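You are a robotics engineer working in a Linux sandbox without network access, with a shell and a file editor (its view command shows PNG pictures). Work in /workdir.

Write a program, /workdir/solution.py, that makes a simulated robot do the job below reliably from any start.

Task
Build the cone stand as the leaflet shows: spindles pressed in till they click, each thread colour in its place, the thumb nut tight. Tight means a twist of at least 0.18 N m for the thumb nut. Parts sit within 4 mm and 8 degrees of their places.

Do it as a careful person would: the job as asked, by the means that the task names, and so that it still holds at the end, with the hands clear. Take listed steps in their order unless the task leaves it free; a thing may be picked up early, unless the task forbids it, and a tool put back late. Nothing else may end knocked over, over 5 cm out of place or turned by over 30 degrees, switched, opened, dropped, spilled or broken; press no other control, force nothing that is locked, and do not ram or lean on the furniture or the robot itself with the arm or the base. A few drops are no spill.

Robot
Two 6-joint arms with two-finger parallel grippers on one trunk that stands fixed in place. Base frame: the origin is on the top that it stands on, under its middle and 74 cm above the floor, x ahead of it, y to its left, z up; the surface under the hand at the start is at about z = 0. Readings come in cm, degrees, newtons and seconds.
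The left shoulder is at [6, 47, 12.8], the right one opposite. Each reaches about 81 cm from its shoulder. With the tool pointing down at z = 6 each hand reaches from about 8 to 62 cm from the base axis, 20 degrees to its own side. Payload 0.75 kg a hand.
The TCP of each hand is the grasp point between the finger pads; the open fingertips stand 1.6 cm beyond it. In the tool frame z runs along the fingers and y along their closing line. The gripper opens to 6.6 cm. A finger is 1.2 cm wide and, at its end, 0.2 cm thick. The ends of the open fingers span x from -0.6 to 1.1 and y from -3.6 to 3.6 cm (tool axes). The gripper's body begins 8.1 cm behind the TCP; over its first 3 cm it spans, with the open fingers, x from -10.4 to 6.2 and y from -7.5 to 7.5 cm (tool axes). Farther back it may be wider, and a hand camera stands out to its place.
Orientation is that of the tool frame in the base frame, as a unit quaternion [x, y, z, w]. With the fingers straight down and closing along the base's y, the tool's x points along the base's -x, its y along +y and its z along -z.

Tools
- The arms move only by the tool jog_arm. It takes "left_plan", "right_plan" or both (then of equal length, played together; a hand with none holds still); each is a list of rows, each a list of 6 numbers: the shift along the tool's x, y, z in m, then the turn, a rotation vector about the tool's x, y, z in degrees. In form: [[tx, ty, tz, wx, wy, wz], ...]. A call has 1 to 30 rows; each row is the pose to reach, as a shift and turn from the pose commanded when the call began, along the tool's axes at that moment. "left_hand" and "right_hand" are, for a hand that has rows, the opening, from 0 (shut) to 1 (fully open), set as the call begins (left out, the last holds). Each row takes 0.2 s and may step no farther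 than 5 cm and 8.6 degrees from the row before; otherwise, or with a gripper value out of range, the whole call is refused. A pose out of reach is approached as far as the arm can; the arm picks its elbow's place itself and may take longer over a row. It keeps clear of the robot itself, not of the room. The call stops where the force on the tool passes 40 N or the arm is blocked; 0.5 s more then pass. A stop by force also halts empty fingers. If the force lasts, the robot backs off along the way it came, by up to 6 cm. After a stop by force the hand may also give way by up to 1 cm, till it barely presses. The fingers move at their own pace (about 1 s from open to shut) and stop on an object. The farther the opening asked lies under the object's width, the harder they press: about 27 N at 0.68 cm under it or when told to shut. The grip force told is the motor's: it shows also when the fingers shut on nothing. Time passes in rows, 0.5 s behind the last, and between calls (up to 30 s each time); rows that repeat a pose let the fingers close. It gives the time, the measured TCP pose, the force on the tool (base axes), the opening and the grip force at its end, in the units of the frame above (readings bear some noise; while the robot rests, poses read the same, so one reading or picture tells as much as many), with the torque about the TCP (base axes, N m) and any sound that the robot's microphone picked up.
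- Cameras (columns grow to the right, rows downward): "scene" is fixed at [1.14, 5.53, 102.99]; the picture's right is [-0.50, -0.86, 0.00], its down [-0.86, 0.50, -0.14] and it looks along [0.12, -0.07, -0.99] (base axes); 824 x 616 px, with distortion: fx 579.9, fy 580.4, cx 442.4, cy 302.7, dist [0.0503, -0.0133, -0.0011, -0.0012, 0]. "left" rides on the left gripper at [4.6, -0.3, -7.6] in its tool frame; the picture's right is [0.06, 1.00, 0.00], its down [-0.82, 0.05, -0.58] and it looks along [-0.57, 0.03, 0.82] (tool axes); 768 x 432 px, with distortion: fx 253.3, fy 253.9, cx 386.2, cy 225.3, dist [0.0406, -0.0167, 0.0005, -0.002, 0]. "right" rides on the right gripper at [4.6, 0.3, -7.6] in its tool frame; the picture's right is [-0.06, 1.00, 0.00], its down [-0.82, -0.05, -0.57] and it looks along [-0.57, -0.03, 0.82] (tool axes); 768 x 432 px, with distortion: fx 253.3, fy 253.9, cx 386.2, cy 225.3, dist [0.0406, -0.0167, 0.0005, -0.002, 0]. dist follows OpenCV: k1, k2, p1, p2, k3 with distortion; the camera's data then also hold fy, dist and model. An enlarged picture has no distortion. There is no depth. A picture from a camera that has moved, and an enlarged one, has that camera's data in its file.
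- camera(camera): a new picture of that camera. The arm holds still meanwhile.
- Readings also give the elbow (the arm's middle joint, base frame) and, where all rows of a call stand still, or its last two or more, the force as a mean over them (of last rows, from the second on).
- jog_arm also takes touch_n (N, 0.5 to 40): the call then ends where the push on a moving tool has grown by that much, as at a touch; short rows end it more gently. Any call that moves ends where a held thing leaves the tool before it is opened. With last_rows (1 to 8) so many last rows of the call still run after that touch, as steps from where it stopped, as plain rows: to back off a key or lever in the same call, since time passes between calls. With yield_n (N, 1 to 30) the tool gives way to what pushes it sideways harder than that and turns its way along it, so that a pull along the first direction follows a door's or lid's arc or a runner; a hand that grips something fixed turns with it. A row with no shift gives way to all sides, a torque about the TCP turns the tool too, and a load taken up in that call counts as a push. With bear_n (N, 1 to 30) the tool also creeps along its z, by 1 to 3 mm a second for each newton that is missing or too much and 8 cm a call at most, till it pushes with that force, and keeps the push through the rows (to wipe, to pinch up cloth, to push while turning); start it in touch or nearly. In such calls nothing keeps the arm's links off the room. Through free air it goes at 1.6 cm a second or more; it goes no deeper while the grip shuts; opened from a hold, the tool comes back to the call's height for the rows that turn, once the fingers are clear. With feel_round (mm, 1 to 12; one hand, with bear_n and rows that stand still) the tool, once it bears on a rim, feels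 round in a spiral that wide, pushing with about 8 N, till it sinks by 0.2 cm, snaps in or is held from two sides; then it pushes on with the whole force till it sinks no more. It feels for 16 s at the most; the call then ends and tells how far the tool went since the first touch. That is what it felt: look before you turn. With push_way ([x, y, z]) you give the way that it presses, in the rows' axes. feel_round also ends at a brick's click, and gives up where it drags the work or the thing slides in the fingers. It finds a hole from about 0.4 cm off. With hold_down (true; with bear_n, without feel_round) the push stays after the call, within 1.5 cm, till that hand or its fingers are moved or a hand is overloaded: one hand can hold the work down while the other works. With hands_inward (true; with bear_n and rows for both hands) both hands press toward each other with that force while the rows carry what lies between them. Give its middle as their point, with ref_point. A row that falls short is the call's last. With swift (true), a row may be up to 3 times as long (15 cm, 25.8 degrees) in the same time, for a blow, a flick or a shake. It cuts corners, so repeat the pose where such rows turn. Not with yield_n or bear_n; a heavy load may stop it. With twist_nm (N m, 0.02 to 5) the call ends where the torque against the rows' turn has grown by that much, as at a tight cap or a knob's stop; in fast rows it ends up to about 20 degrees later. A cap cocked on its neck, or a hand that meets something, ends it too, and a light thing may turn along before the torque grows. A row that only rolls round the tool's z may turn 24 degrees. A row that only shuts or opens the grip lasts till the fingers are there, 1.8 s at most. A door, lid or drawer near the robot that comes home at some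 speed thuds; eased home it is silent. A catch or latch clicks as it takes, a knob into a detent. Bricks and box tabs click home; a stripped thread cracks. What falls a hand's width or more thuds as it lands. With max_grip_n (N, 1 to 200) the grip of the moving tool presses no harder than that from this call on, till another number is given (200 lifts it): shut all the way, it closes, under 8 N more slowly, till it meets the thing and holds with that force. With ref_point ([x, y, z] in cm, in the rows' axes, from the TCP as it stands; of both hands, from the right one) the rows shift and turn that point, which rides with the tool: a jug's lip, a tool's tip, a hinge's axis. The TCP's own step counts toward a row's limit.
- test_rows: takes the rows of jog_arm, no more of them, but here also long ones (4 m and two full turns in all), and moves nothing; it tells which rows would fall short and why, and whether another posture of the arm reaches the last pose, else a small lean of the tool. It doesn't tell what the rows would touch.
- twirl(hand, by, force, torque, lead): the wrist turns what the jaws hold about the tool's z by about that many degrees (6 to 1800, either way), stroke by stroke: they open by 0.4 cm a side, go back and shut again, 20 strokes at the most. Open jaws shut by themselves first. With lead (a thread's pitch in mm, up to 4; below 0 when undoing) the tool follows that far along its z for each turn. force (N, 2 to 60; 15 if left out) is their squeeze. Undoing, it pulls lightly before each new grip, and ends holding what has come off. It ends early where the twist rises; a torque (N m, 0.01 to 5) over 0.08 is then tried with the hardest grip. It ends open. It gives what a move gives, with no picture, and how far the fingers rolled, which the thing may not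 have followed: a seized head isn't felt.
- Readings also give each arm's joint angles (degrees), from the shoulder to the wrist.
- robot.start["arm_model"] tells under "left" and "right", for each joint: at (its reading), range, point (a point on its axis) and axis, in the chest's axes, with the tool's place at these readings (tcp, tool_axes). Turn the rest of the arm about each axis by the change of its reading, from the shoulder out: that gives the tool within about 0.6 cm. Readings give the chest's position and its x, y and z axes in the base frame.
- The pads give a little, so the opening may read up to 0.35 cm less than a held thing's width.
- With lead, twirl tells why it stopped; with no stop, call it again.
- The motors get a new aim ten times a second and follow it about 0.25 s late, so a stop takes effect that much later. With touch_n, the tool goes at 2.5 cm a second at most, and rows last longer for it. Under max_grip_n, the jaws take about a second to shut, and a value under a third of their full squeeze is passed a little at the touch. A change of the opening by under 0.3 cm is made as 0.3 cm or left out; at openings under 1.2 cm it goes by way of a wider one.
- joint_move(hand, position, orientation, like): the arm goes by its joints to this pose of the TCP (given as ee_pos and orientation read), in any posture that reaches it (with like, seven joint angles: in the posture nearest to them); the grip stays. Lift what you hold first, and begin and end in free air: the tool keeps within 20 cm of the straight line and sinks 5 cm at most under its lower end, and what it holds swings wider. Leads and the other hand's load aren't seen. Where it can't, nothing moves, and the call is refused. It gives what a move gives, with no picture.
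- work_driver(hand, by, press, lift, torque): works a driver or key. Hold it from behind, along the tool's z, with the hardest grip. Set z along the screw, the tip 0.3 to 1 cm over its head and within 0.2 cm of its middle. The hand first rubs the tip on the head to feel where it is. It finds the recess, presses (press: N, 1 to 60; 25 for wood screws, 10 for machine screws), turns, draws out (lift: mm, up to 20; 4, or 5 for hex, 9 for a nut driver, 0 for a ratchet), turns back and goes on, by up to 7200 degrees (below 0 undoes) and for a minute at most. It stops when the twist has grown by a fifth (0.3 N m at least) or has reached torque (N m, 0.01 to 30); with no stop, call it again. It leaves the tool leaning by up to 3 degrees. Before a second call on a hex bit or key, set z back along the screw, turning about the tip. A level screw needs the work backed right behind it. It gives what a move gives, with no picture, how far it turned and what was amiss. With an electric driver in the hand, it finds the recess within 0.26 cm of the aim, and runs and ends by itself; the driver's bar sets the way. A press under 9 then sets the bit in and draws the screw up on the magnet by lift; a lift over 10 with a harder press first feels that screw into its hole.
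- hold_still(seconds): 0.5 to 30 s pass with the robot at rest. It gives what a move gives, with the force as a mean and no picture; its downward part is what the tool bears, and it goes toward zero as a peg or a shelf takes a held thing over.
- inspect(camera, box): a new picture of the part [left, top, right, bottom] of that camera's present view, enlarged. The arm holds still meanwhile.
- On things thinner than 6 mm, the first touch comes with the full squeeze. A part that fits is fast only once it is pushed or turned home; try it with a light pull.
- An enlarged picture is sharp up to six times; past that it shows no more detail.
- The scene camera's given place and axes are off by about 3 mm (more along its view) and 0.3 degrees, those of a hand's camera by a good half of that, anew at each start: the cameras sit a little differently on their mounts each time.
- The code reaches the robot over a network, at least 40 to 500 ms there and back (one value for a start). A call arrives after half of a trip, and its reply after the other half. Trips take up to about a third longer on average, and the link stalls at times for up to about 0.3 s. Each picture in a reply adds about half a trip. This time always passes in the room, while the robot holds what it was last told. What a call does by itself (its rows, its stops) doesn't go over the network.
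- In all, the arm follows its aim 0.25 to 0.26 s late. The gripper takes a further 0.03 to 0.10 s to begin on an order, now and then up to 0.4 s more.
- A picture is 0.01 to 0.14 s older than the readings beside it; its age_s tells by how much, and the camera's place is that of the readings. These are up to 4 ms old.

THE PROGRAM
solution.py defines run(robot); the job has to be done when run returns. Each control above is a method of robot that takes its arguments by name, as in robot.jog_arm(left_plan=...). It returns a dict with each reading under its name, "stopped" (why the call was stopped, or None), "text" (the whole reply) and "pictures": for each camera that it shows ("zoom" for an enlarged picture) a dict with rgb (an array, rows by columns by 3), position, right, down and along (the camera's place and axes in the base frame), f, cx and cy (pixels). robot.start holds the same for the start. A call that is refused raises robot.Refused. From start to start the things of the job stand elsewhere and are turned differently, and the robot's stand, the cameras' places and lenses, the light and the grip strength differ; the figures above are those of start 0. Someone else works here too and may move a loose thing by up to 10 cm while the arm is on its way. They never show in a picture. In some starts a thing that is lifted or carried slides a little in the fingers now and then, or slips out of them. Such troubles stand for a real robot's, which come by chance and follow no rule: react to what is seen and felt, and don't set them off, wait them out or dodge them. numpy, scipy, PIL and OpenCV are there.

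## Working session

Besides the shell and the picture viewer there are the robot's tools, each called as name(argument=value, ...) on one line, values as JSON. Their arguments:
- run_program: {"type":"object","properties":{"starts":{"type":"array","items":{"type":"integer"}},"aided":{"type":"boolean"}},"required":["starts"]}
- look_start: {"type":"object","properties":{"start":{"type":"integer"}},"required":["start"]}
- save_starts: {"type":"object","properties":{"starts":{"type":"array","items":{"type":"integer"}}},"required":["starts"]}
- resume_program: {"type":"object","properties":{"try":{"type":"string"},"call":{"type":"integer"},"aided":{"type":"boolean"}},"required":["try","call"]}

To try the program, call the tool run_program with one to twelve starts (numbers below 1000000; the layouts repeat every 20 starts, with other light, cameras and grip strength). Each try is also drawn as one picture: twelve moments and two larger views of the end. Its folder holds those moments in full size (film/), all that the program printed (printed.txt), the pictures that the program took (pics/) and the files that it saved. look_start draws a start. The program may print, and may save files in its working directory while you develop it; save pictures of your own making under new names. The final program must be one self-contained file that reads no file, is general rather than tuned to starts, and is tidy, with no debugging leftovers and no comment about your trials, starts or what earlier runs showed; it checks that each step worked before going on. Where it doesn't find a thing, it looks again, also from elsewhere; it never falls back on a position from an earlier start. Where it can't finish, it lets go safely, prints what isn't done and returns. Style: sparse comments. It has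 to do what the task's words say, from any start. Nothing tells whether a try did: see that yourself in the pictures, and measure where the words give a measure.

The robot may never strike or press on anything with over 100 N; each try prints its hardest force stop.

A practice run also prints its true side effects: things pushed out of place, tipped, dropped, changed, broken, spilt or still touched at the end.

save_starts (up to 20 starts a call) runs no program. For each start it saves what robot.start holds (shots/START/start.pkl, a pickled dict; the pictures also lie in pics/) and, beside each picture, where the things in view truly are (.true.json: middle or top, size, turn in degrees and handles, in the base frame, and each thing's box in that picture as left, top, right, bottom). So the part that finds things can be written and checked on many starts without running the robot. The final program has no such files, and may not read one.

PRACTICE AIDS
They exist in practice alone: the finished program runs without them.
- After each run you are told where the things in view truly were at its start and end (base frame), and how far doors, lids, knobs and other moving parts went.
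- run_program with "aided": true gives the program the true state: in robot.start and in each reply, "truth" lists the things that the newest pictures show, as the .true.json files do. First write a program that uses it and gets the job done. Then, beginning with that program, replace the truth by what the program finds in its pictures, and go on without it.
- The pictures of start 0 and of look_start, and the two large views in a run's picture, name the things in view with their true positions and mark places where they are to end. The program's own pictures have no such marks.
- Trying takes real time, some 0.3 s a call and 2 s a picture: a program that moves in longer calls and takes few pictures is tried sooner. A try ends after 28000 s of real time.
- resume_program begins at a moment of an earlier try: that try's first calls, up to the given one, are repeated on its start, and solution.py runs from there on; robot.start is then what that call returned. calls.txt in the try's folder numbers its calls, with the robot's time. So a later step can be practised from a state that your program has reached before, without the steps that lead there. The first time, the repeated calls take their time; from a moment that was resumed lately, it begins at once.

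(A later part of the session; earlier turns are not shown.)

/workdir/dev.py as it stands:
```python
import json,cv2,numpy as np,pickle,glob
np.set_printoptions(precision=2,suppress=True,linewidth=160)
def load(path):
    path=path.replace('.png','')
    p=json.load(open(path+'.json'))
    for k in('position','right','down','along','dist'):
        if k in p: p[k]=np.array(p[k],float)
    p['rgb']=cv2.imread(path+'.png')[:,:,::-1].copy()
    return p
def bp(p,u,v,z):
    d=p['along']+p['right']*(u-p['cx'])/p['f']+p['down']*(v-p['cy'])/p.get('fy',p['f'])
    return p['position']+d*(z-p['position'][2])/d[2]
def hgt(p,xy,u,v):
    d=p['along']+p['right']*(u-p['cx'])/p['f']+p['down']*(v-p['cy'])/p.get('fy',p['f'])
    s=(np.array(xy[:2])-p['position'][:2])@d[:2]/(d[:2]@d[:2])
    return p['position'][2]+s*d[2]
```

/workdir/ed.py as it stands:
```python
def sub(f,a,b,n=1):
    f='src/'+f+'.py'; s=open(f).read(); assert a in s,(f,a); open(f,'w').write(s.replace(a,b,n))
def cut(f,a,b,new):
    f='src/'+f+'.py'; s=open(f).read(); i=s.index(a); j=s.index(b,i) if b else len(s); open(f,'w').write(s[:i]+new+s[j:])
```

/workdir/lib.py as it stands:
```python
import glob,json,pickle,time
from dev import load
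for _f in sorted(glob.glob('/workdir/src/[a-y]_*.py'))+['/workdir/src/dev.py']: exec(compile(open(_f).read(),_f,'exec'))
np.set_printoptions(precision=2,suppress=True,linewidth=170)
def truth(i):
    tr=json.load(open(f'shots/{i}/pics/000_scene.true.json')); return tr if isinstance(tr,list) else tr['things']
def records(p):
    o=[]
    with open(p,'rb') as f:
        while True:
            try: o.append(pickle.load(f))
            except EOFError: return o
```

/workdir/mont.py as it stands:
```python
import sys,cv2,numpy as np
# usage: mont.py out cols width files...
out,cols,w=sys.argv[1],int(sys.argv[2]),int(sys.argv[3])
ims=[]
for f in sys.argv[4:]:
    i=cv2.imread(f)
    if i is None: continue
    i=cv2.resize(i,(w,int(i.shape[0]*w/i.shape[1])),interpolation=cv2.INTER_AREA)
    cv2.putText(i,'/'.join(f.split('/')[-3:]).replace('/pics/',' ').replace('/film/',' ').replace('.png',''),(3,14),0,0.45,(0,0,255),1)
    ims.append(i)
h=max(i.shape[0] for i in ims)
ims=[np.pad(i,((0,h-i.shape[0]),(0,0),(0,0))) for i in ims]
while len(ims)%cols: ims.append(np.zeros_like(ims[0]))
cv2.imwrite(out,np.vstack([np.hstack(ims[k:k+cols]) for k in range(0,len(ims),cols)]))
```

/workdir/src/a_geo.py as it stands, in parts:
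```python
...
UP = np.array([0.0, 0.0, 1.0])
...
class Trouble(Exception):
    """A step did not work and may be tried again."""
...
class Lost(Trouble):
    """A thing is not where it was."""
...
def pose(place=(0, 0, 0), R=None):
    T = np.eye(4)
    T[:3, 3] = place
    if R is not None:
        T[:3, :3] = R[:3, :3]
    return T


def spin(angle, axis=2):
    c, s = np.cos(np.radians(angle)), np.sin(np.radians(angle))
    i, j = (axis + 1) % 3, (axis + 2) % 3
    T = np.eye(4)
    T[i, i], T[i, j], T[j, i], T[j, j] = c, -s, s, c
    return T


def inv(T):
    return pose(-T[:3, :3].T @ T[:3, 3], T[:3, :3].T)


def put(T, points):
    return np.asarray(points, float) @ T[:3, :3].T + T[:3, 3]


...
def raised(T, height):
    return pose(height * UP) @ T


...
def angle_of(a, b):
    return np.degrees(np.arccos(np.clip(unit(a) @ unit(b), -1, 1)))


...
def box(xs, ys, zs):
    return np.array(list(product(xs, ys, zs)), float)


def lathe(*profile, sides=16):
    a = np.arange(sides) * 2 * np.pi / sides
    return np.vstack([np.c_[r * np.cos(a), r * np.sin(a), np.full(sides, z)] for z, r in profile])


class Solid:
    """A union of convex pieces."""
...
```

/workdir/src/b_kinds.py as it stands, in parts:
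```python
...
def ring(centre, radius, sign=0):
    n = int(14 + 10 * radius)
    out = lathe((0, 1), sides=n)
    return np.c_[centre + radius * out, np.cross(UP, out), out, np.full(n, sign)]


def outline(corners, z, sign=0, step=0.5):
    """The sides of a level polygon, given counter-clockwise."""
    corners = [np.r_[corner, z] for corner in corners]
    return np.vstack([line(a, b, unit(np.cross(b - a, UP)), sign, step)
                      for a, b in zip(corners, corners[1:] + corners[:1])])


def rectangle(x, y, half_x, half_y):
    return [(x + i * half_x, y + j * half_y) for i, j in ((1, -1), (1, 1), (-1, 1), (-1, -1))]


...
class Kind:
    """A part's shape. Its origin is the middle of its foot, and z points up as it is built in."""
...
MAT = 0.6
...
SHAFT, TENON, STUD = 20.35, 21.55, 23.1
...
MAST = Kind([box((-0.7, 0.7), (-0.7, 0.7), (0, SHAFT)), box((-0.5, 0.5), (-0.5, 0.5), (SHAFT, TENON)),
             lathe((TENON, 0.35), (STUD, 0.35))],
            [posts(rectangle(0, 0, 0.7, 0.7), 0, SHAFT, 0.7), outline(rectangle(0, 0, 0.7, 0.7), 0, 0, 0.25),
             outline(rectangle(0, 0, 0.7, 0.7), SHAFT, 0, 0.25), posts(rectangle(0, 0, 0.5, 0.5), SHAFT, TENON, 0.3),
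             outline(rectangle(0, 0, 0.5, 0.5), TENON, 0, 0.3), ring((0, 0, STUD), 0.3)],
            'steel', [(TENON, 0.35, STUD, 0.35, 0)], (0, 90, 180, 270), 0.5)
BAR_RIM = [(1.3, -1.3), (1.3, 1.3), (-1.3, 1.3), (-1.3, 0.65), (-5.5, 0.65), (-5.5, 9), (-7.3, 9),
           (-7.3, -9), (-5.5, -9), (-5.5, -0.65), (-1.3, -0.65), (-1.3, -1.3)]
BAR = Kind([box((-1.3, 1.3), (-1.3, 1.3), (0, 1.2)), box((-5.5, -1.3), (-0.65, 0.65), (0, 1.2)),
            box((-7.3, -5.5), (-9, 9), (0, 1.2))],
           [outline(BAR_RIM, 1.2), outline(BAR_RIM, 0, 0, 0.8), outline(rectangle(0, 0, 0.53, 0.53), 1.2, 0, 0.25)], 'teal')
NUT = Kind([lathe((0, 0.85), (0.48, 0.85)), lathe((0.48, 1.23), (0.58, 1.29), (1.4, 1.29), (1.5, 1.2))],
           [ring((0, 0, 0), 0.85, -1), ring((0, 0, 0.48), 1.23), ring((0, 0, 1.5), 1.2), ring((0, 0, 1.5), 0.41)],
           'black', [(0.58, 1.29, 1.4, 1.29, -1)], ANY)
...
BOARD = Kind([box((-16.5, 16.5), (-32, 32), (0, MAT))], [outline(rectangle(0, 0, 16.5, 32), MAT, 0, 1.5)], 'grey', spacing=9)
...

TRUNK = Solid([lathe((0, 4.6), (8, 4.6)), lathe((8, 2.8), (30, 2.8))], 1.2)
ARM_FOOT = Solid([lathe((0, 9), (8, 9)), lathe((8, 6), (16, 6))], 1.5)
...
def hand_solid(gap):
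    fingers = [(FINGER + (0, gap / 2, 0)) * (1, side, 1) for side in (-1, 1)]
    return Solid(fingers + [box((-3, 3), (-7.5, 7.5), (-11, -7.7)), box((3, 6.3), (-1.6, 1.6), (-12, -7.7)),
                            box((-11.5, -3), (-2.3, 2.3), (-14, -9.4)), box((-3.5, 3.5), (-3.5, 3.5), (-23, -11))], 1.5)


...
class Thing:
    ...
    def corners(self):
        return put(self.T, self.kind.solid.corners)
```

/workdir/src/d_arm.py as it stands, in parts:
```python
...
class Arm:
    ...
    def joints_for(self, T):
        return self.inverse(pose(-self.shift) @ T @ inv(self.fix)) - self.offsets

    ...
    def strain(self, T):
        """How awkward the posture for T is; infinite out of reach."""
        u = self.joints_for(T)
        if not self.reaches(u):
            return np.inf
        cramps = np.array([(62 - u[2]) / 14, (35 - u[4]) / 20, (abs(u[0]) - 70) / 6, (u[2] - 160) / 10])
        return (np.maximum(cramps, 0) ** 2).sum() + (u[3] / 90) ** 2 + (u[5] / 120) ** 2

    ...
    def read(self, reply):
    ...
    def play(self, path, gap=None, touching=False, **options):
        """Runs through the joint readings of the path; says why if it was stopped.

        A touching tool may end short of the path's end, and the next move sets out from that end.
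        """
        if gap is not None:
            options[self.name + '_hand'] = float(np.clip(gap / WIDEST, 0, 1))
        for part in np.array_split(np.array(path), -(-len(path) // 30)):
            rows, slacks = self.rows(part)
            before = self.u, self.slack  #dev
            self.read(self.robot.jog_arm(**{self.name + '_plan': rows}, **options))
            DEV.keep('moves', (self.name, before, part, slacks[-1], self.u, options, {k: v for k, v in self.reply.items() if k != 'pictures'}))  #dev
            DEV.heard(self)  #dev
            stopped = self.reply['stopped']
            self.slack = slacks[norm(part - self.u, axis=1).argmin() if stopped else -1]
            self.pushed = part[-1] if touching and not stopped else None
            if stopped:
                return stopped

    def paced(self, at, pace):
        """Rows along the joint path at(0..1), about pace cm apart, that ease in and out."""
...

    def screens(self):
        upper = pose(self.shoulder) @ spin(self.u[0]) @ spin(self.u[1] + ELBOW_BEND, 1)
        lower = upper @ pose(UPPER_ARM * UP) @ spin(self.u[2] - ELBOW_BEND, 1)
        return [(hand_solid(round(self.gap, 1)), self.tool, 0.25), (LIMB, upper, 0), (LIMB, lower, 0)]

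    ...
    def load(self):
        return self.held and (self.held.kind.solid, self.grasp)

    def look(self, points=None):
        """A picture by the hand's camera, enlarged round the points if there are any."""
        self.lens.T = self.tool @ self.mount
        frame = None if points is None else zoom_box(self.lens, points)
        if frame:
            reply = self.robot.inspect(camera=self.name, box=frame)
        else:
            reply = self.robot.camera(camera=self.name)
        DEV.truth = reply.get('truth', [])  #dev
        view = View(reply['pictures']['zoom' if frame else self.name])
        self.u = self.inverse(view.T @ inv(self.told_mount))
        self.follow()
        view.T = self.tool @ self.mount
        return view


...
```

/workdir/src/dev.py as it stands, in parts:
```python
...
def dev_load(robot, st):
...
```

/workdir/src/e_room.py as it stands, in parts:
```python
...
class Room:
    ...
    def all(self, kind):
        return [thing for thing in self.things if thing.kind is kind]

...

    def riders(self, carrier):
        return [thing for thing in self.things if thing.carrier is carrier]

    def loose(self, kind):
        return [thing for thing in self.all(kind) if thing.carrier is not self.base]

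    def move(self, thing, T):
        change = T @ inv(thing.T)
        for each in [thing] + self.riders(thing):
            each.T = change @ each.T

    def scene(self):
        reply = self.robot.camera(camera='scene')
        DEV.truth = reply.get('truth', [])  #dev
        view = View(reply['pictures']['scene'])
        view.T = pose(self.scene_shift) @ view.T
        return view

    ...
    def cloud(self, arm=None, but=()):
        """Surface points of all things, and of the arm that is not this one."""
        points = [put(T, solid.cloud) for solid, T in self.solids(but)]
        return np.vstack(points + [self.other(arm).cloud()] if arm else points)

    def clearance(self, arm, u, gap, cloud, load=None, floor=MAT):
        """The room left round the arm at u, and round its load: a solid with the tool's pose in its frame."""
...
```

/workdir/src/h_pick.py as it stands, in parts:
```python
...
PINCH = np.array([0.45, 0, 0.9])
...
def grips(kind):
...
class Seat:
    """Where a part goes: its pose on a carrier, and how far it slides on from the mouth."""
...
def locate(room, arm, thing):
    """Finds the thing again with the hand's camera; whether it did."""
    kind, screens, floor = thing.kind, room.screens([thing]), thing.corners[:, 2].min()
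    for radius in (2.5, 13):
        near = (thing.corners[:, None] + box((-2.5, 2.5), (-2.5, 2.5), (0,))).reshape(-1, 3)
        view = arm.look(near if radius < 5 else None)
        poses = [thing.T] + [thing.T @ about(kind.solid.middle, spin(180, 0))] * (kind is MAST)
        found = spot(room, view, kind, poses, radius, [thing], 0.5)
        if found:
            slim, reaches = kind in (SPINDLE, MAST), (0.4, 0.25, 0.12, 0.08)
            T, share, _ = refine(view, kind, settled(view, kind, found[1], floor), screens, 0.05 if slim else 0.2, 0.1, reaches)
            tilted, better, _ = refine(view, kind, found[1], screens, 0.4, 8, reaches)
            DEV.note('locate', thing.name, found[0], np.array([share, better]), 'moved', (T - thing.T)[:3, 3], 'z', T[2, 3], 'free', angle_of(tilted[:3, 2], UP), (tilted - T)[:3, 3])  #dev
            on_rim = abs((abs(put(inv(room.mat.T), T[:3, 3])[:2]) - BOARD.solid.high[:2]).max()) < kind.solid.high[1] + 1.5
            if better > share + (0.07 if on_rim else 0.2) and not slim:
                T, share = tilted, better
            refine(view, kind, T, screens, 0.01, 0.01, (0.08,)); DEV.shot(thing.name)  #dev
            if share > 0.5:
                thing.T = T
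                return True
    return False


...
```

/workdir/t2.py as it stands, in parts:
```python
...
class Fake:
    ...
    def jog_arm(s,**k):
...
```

View /workdir/view/a.png

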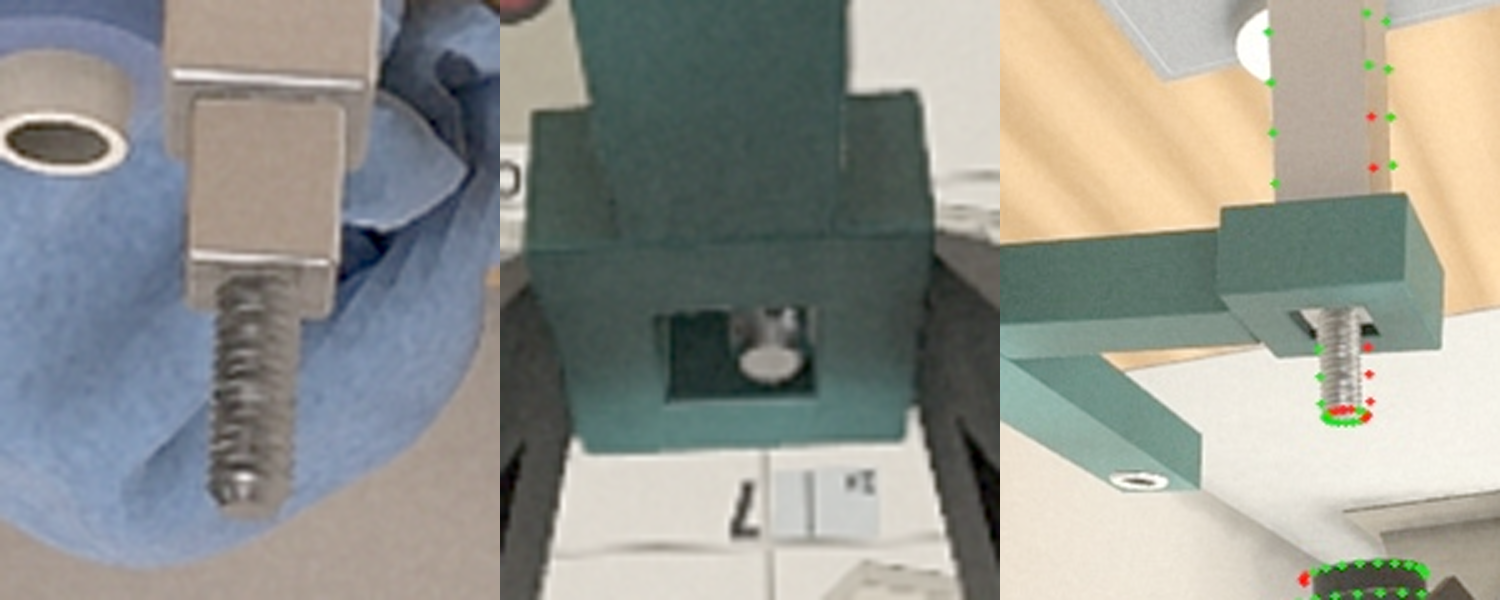

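```bash
cd /workdir && cat > t20.py <<'E'
from lib import *
import os,sys
class F: start={}
st=pickle.load(open('runs/018_start17/state_nut.pkl','rb')); room=dev_load(F(),st); os.chdir('/tmp/w')
nut=room.all(NUT)[0]; mast=room.all(MAST)[0]; seat=Seat(mast,pose(TENON*UP),STUD-TENON); cloud=room.cloud(but=[nut])
print(seat.T[:3,3], [(round(angle_of(g.T[:3,2],-UP)*np.sign(g.T[0,2])),round(put(g.T,PINCH)[2],2)) for g in grips(NUT)])
for arm in room.arms:
  for g in grips(NUT)[:7:2]:
    o=''
    for a in range(0,360,15):
        T=seat.T@spin(a)@g.T; s=max(arm.strain(T),arm.strain(raised(T,1))); s2=arm.strain(T@pose((0,0,-4)))
        o+=' %.0f/%.0f/%.1f'%(s,s2,room.clearance(arm,arm.joints_for(T),3.8,cloud)) if s<99 else ' -'
    print(arm.name,round(angle_of(g.T[:3,2],-UP)),o)
E
mkdir -p /tmp/w; python3 t20.py
```

```text
[29.72  3.16 23.5 ] [(0, np.float64(1.2)), (10, np.float64(1.3)), (20, np.float64(1.38)), (28, np.float64(1.42)), (35, np.float64(1.45)), (42, np.float64(1.46)), (50, np.float64(1.45)), (57, np.float64(1.43)), (64, np.float64(1.39)), (70, np.float64(1.35)), (-10, np.float64(1.28)), (-20, np.float64(1.35)), (-30, np.float64(1.38)), (-40, np.float64(1.39)), (-50, np.float64(1.37)), (-60, np.float64(1.33))]
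left 0  6/inf/0.3 7/inf/0.1 8/inf/0.1 - - - - - - - - - - - 8/inf/0.1 7/inf/0.0 6/inf/0.0 6/inf/0.1 6/inf/0.2 6/inf/0.1 - 6/inf/0.0 6/inf/0.0 6/inf/0.2
left 20  - - 7/inf/0.2 3/7/0.2 1/3/0.0 1/1/0.2 0/0/0.3 0/0/0.2 0/0/0.1 0/0/0.1 0/1/0.1 1/1/0.2 2/3/0.4 4/inf/0.4 9/inf/0.3 - - - - - - - - -
left 35  - - 5/inf/0.1 1/2/0.2 0/1/0.0 0/0/0.2 0/0/0.3 0/0/0.2 0/0/0.1 0/0/0.1 0/0/0.0 1/inf/0.3 - - - - - - - - - - - -
left 50  - - 3/8/0.2 1/1/0.1 1/1/0.0 1/1/0.3 0/0/0.3 0/0/0.2 0/0/0.0 0/0/0.0 1/inf/0.1 - - - - - - - - - - - - -
right 0  - - - - - - - - - - - - - - - - - - - - - - - -
right 20  - - - - - - - - - - - - - - - 6/inf/0.0 5/7/0.1 5/8/0.2 7/inf/0.2 - - - - -
right 35  - - - - - - - - - - - - - - 1/inf/0.2 0/0/0.1 0/0/0.1 0/0/0.3 0/0/0.3 1/1/0.2 3/5/0.0 - - -
right 50  - - - - - - - - - - - - - - - 0/1/0.1 0/0/0.0 0/0/0.2 0/0/0.4 0/0/0.2 1/1/0.0 4/6/0.0 - -
```

save_starts(starts=[100,101,102,103,104,105,106,107,108,109,110,111,112,113,114,115,116,117,118,119])

```text
shots/100: start.pkl, pics/000_scene.true.json, pics/000_right.true.json, pics/000_left.true.json
shots/101: start.pkl, pics/000_scene.true.json, pics/000_right.true.json, pics/000_left.true.json
shots/102: start.pkl, pics/000_scene.true.json, pics/000_right.true.json, pics/000_left.true.json
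shots/103: start.pkl, pics/000_scene.true.json, pics/000_right.true.json, pics/000_left.true.json
shots/104: start.pkl, pics/000_scene.true.json, pics/000_right.true.json, pics/000_left.true.json
shots/105: start.pkl, pics/000_scene.true.json, pics/000_right.true.json, pics/000_left.true.json
shots/106: start.pkl, pics/000_scene.true.json, pics/000_right.true.json, pics/000_left.true.json
shots/107: start.pkl, pics/000_scene.true.json, pics/000_right.true.json, pics/000_left.true.json
shots/108: start.pkl, pics/000_scene.true.json, pics/000_right.true.json, pics/000_left.true.json
shots/109: start.pkl, pics/000_scene.true.json, pics/000_right.true.json, pics/000_left.true.json
shots/110: start.pkl, pics/000_scene.true.json, pics/000_right.true.json, pics/000_left.true.json
shots/111: start.pkl, pics/000_scene.true.json, pics/000_right.true.json, pics/000_left.true.json
shots/112: start.pkl, pics/000_scene.true.json, pics/000_right.true.json, pics/000_left.true.json
shots/113: start.pkl, pics/000_scene.true.json, pics/000_right.true.json, pics/000_left.true.json
shots/114: start.pkl, pics/000_scene.true.json, pics/000_right.true.json, pics/000_left.true.json
shots/115: start.pkl, pics/000_scene.true.json, pics/000_right.true.json, pics/000_left.true.json
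shots/116: start.pkl, pics/000_scene.true.json, pics/000_right.true.json, pics/000_left.true.json
shots/117: start.pkl, pics/000_scene.true.json, pics/000_right.true.json, pics/000_left.true.json
shots/118: start.pkl, pics/000_scene.true.json, pics/000_right.true.json, pics/000_left.true.json
shots/119: start.pkl, pics/000_scene.true.json, pics/000_right.true.json, pics/000_left.true.json
```

```bash
cd /workdir && python3 - <<'E'
import json,numpy as np
for k in range(20):
    o=''
    for s in (k,100+k):
        p=json.load(open(f'shots/{s}/pics/000_scene.json')); o+=' %3d %s f%.0f   '%(s,np.round(p['position']).astype(int),p['f'])
    print(o)
E
```

```text
   0 [  1   6 103] f580    100 [-8 16 99] f581   
   1 [  4   7 101] f585    101 [  2 -21 102] f733   
   2 [ -8 -23 100] f809    102 [-1 27 99] f601   
   3 [  3  -4 103] f818    103 [-4 89 97] f861   
   4 [  8  15 101] f512    104 [  4  -2 101] f726   
   5 [ -4  10 103] f526    105 [ -9  11 101] f598   
   6 [ -3 -10 100] f705    106 [-19  12 132] f861   
   7 [ -5   3 103] f584    107 [-28  57  62] f824   
   8 [-27  21 132] f861    108 [ -5  -2 104] f772   
   9 [-13  -3 101] f836    109 [-31  74 102] f861   
  10 [  7   6 102] f592    110 [ 12  11 103] f552   
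  11 [ -8   9 103] f624    111 [-34 -52  71] f779   
  12 [  9  17 103] f521    112 [  4  16 102] f535   
  13 [-12  50  84] f696    113 [-38  50  65] f861   
  14 [-22  58  74] f786    114 [-10   0  65] f426   
  15 [-17 -41  86] f852    115 [-49  81  86] f861   
  16 [ -1  -6 107] f778    116 [ -2 -16 106] f700   
  17 [  4  22 101] f607    117 [-10 -19 134] f861   
  18 [ -9   0 102] f741    118 [-66 141 154] f861   
  19 [ -8  32 130] f861    119 [ -9  14 133] f861   
```

```bash
cd /workdir && python3 mont.py view/a.png 3 560 $(for s in 103 107 109 111 113 114 115 117 118; do echo shots/$s/pics/000_scene.png; done)
```

```text
(no output)
```

View /workdir/view/a.png

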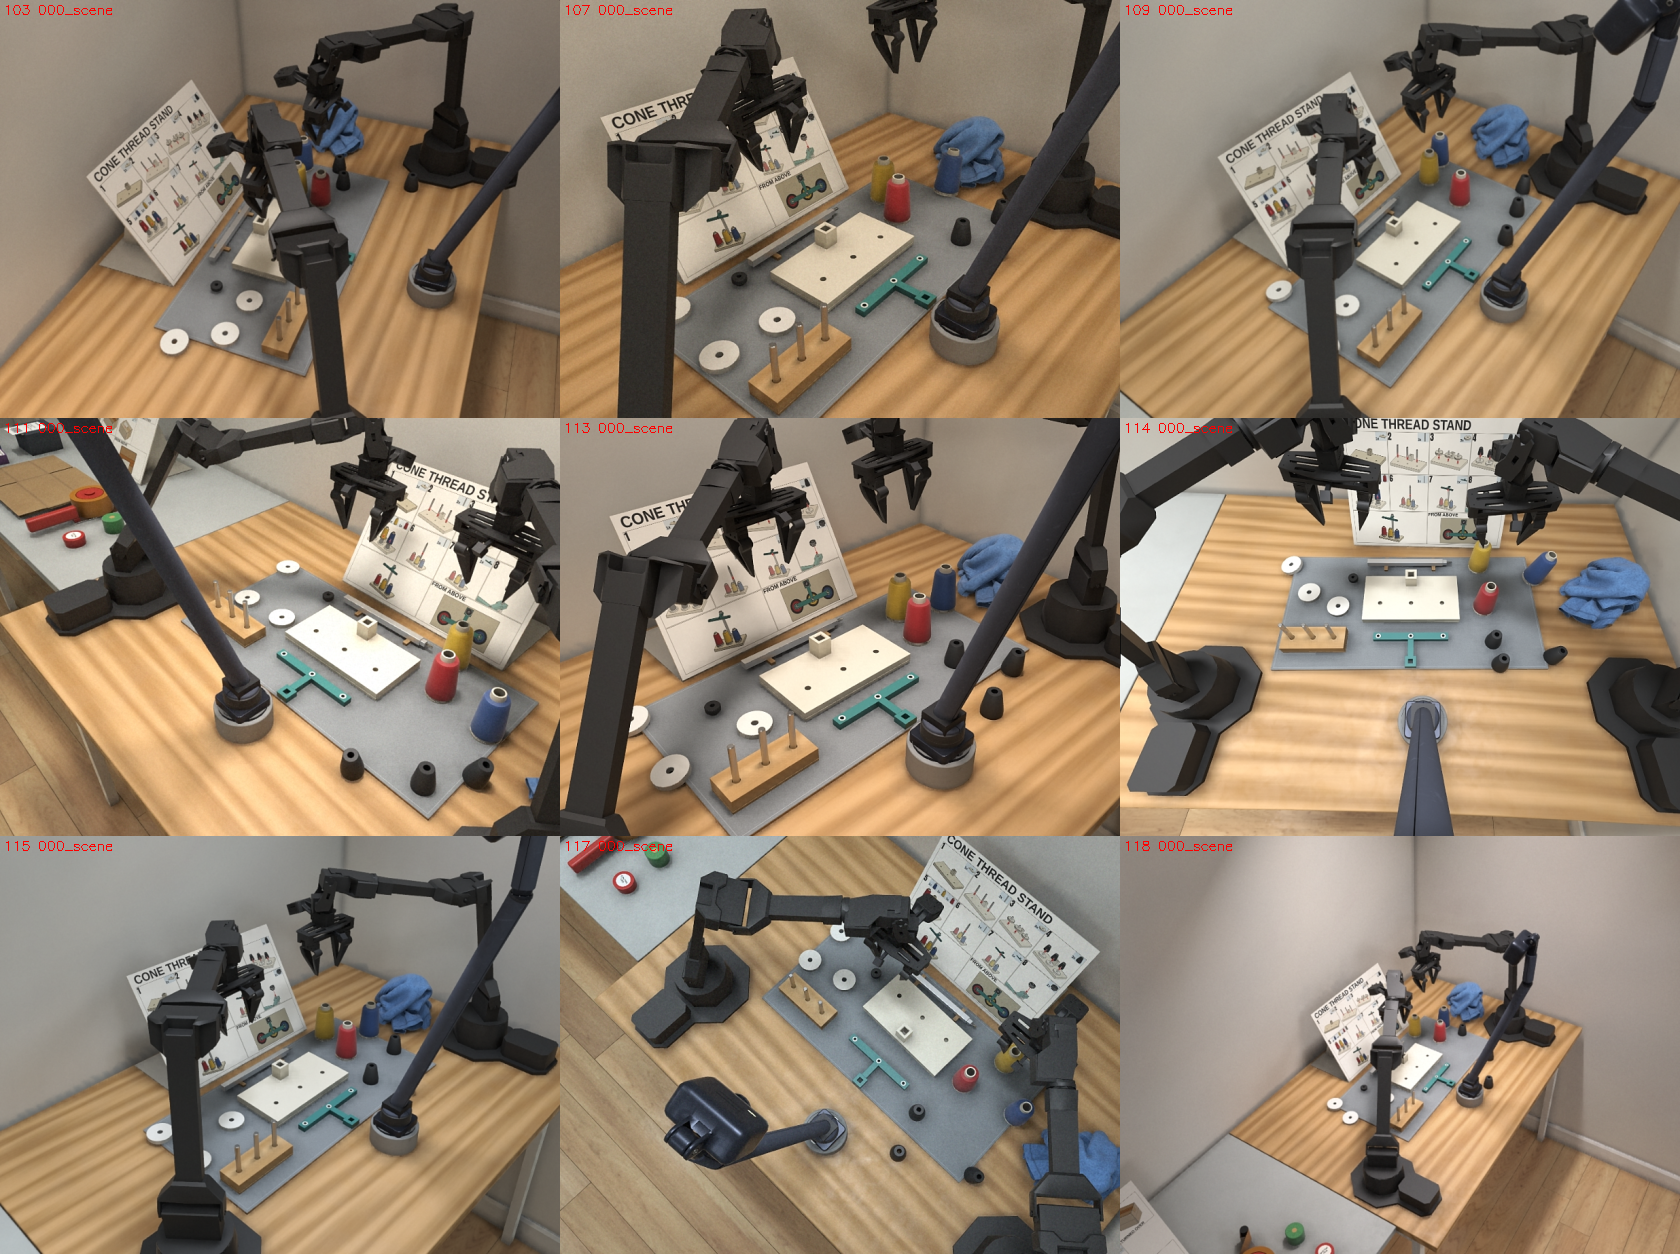

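```bash
cd /workdir && python3 - <<'E'
from dev import *
k=824/560
for s,pts in ((111,[(237,262),(75,10)]),(107,[(405,290),(555,40)]),(115,[(398,262),(520,60),(533,10)]),(109,[(385,275),(520,105),(533,45)])):
    p=load(f'shots/{s}/pics/000_scene.png'); o=[]
    for u,v in pts:
        d=p['along']+p['right']*(u*k-p['cx'])/p['f']+p['down']*(v*k-p['cy'])/p['f']; o.append(p['position']-d*p['position'][1]/d[1])
    print(s,o)
E
cat t16.py | head -20; ls runs | tail -30 | tr '\n' ' '
```

```text
111 [array([-0.46,  0.  ,  9.39]), array([-15.58,   0.  ,  53.51])]
107 [array([0.26, 0.  , 8.83]), array([-11.92,   0.  ,  46.96])]
115 [array([-0.13,  0.  , 11.22]), array([-16.15,   0.  ,  57.12]), array([-16.47,   0.  ,  64.2 ])]
109 [array([-0.19,  0.  ,  9.86]), array([-16.17,   0.  ,  56.89]), array([-15.56,   0.  ,  65.74])]
from t6 import *
os.chdir('/tmp/w')
def upto(st,kind):
    os.chdir('/workdir'); room=true_room(st); os.chdir('/tmp/w')
    for name,K,seat,how in steps(room):
        if K is kind: return room,seat
        t=room.loose(K)[0]; t.T=seat.T; t.carrier=room.base
if __name__=='__main__':
 for st,K in ((0,BAR),(6,BAR),(13,BAR),(17,MAST),(19,MAST)):
    room,seat=upto(st,K); t=room.loose(K)[0]; cloud=room.cloud(but=[t]); print('==',st,t.middle,room.base.middle)
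    P=[];Q=[]
    for arm,g in product(room.arms,grips(K)):
        tag='%s %s h%.0f t%.0f'%(arm.name[0],put(g.T,PINCH).round(1),heading_of(g.T[:3,1])-90,angle_of(g.T[:3,2],-UP)*np.sign(g.T[2,0]*-1+1e-9))
        for L,opts,op,fl in ((P,by_strain(arm,pick_poses(t,g)),g.opening,floor_under(t)),(Q,by_strain(arm,place_poses(K,seat,g.T)),g.width+1,.4)):
            for s,poses in opts: L.append((min(room.clearance(arm,arm.joints_for(T),op,cloud,floor=fl) for T in poses),s,tag))
    for nm,L in (('pick',P),('place',Q)):
        L.sort(key=lambda x:(-min(x[0],.3),x[1])); print(nm,sum(x[0]>=.3 for x in L),'; '.join('%s c%.1f s%.1f'%(c,a,b) for a,b,c in L[:7]))
005_start4 005_start6 005_start8 006_start18 007_start18 008_start18 008_start19 009_start19 009_start3 010_start19 010_start3 011_start19 012_start19 013_start19 014_start3 014_start5 015_start19 015_start3 015_start5 016_start19 016_start3 016_start5 017_start1 017_start14 017_start17 017_start19 018_start1 018_start14 018_start17 018_start19 
```

```bash
cd /workdir && cp -r src old/src_018 && python3 - <<'E'
from ed import *
sub('b_kinds',"lathe((TENON, 0.35), (STUD, 0.35))],","lathe((TENON, 0.28), (STUD, 0.28))],")
sub('b_kinds',"ring((0, 0, STUD), 0.3)],","ring((0, 0, STUD), 0.22)],")
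sub('b_kinds',"[(TENON, 0.35, STUD, 0.35, 0)]","[(TENON, 0.28, STUD, 0.28, 0)]")
sub('b_kinds',"""BAR = Kind([box((-1.3, 1.3), (-1.3, 1.3), (0, 1.2)), box((-5.5, -1.3), (-0.65, 0.65), (0, 1.2)),
            box((-7.3, -5.5), (-9, 9), (0, 1.2))],
           [outline(BAR_RIM, 1.2), outline(BAR_RIM, 0, 0, 0.8), outline(rectangle(0, 0, 0.53, 0.53), 1.2, 0, 0.25)], 'teal')""",
"""BAR = Kind([put(spin(a), box((0.54, 1.3), (-1.3, 1.3), (0, 1.2))) for a in (0, 90, 180, 270)]
           + [box((-5.5, -1.3), (-0.65, 0.65), (0, 1.2)), box((-7.3, -5.5), (-9, 9), (0, 1.2))],
           [outline(BAR_RIM, 1.2), outline(BAR_RIM, 0, 0, 0.8), outline(rectangle(0, 0, 0.54, 0.54), 1.2, 0, 0.25)], 'teal')""")
sub('b_kinds',"TRUNK = Solid([lathe((0, 4.6), (8, 4.6)), lathe((8, 2.8), (30, 2.8))], 1.2)",
"TRUNK = Solid([lathe((0, 4.6), (8, 4.6)), lathe((8, 3.2), (13, 3.2)), put(pose(9 * UP) @ spin(-19, 1), lathe((0, 2.5), (52, 2.5)))], 1.2)")

# arm
sub('d_arm',"""            self.read(self.robot.jog_arm(**{self.name + '_plan': rows}, **options))
""","""            try:
                self.read(self.robot.jog_arm(**{self.name + '_plan': rows}, **options))
            except self.robot.Refused as error:
                raise Trouble('a move was refused: %s' % error)
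""")
sub('d_arm',"""            if stopped:
                return stopped

""","""            if self.held and (self.gap < 0.6 or 'left the tool' in str(stopped)):
                raise self.dropped()
            if stopped:
                return stopped

    def dropped(self):
        thing, self.held = self.held, None
        thing.T = raised(thing.T, MAT - thing.corners[:, 2].min())
        return Lost(thing)

""")
sub('d_arm',"""        view.T = self.tool @ self.mount
        return view
""","""        view.T, view.mount, view.hand = self.tool @ self.mount, self.mount, hand_solid(round(self.gap, 1))
        return view
""")
sub('d_arm',"""    def screens(self):""","""    def trust(self, view):
        \"\"\"Corrects the model by the true pose of the camera in its latest view.\"\"\"
        self.fix = self.fix @ inv(self.tool) @ view.T @ inv(self.mount)
        if self.held:
            self.grasp = inv(self.held.T) @ self.tool

    def screens(self):""")

# room
cut('e_room',"    def riders(self, carrier):","    def scene(self):",'''    def riders(self, carrier):
        return [each for thing in self.things if thing.carrier is carrier for each in [thing] + self.riders(thing)]

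    def loose(self, kind):
        return [thing for thing in self.all(kind) if thing not in self.riders(self.base)]

    def move(self, thing, T):
        change = T @ inv(thing.T)
        for each in [thing] + self.riders(thing):
            each.T = change @ each.T

    def off_mat(self, point):
        """How far the point lies outside the mat's rim."""
        return (abs(put(inv(self.mat.T), point)[:2]) - BOARD.solid.high[:2]).max() if self.mat else 0

''')
sub('h_pick',"on_rim = abs((abs(put(inv(room.mat.T), T[:3, 3])[:2]) - BOARD.solid.high[:2]).max()) < kind.solid.high[1] + 1.5","on_rim = abs(room.off_mat(T[:3, 3])) < kind.solid.high[1] + 1.5")
E
grep -n "check_hold" src/*.py | cut -c1-60
```

```text
src/i_fit.py:97:def check_hold(arm):
src/i_fit.py:129:        check_hold(arm)
src/i_fit.py:166:            check_hold(self.arm)
src/i_fit.py:245:    check_hold(arm)
src/j_job.py:89:        check_hold(arm)
```

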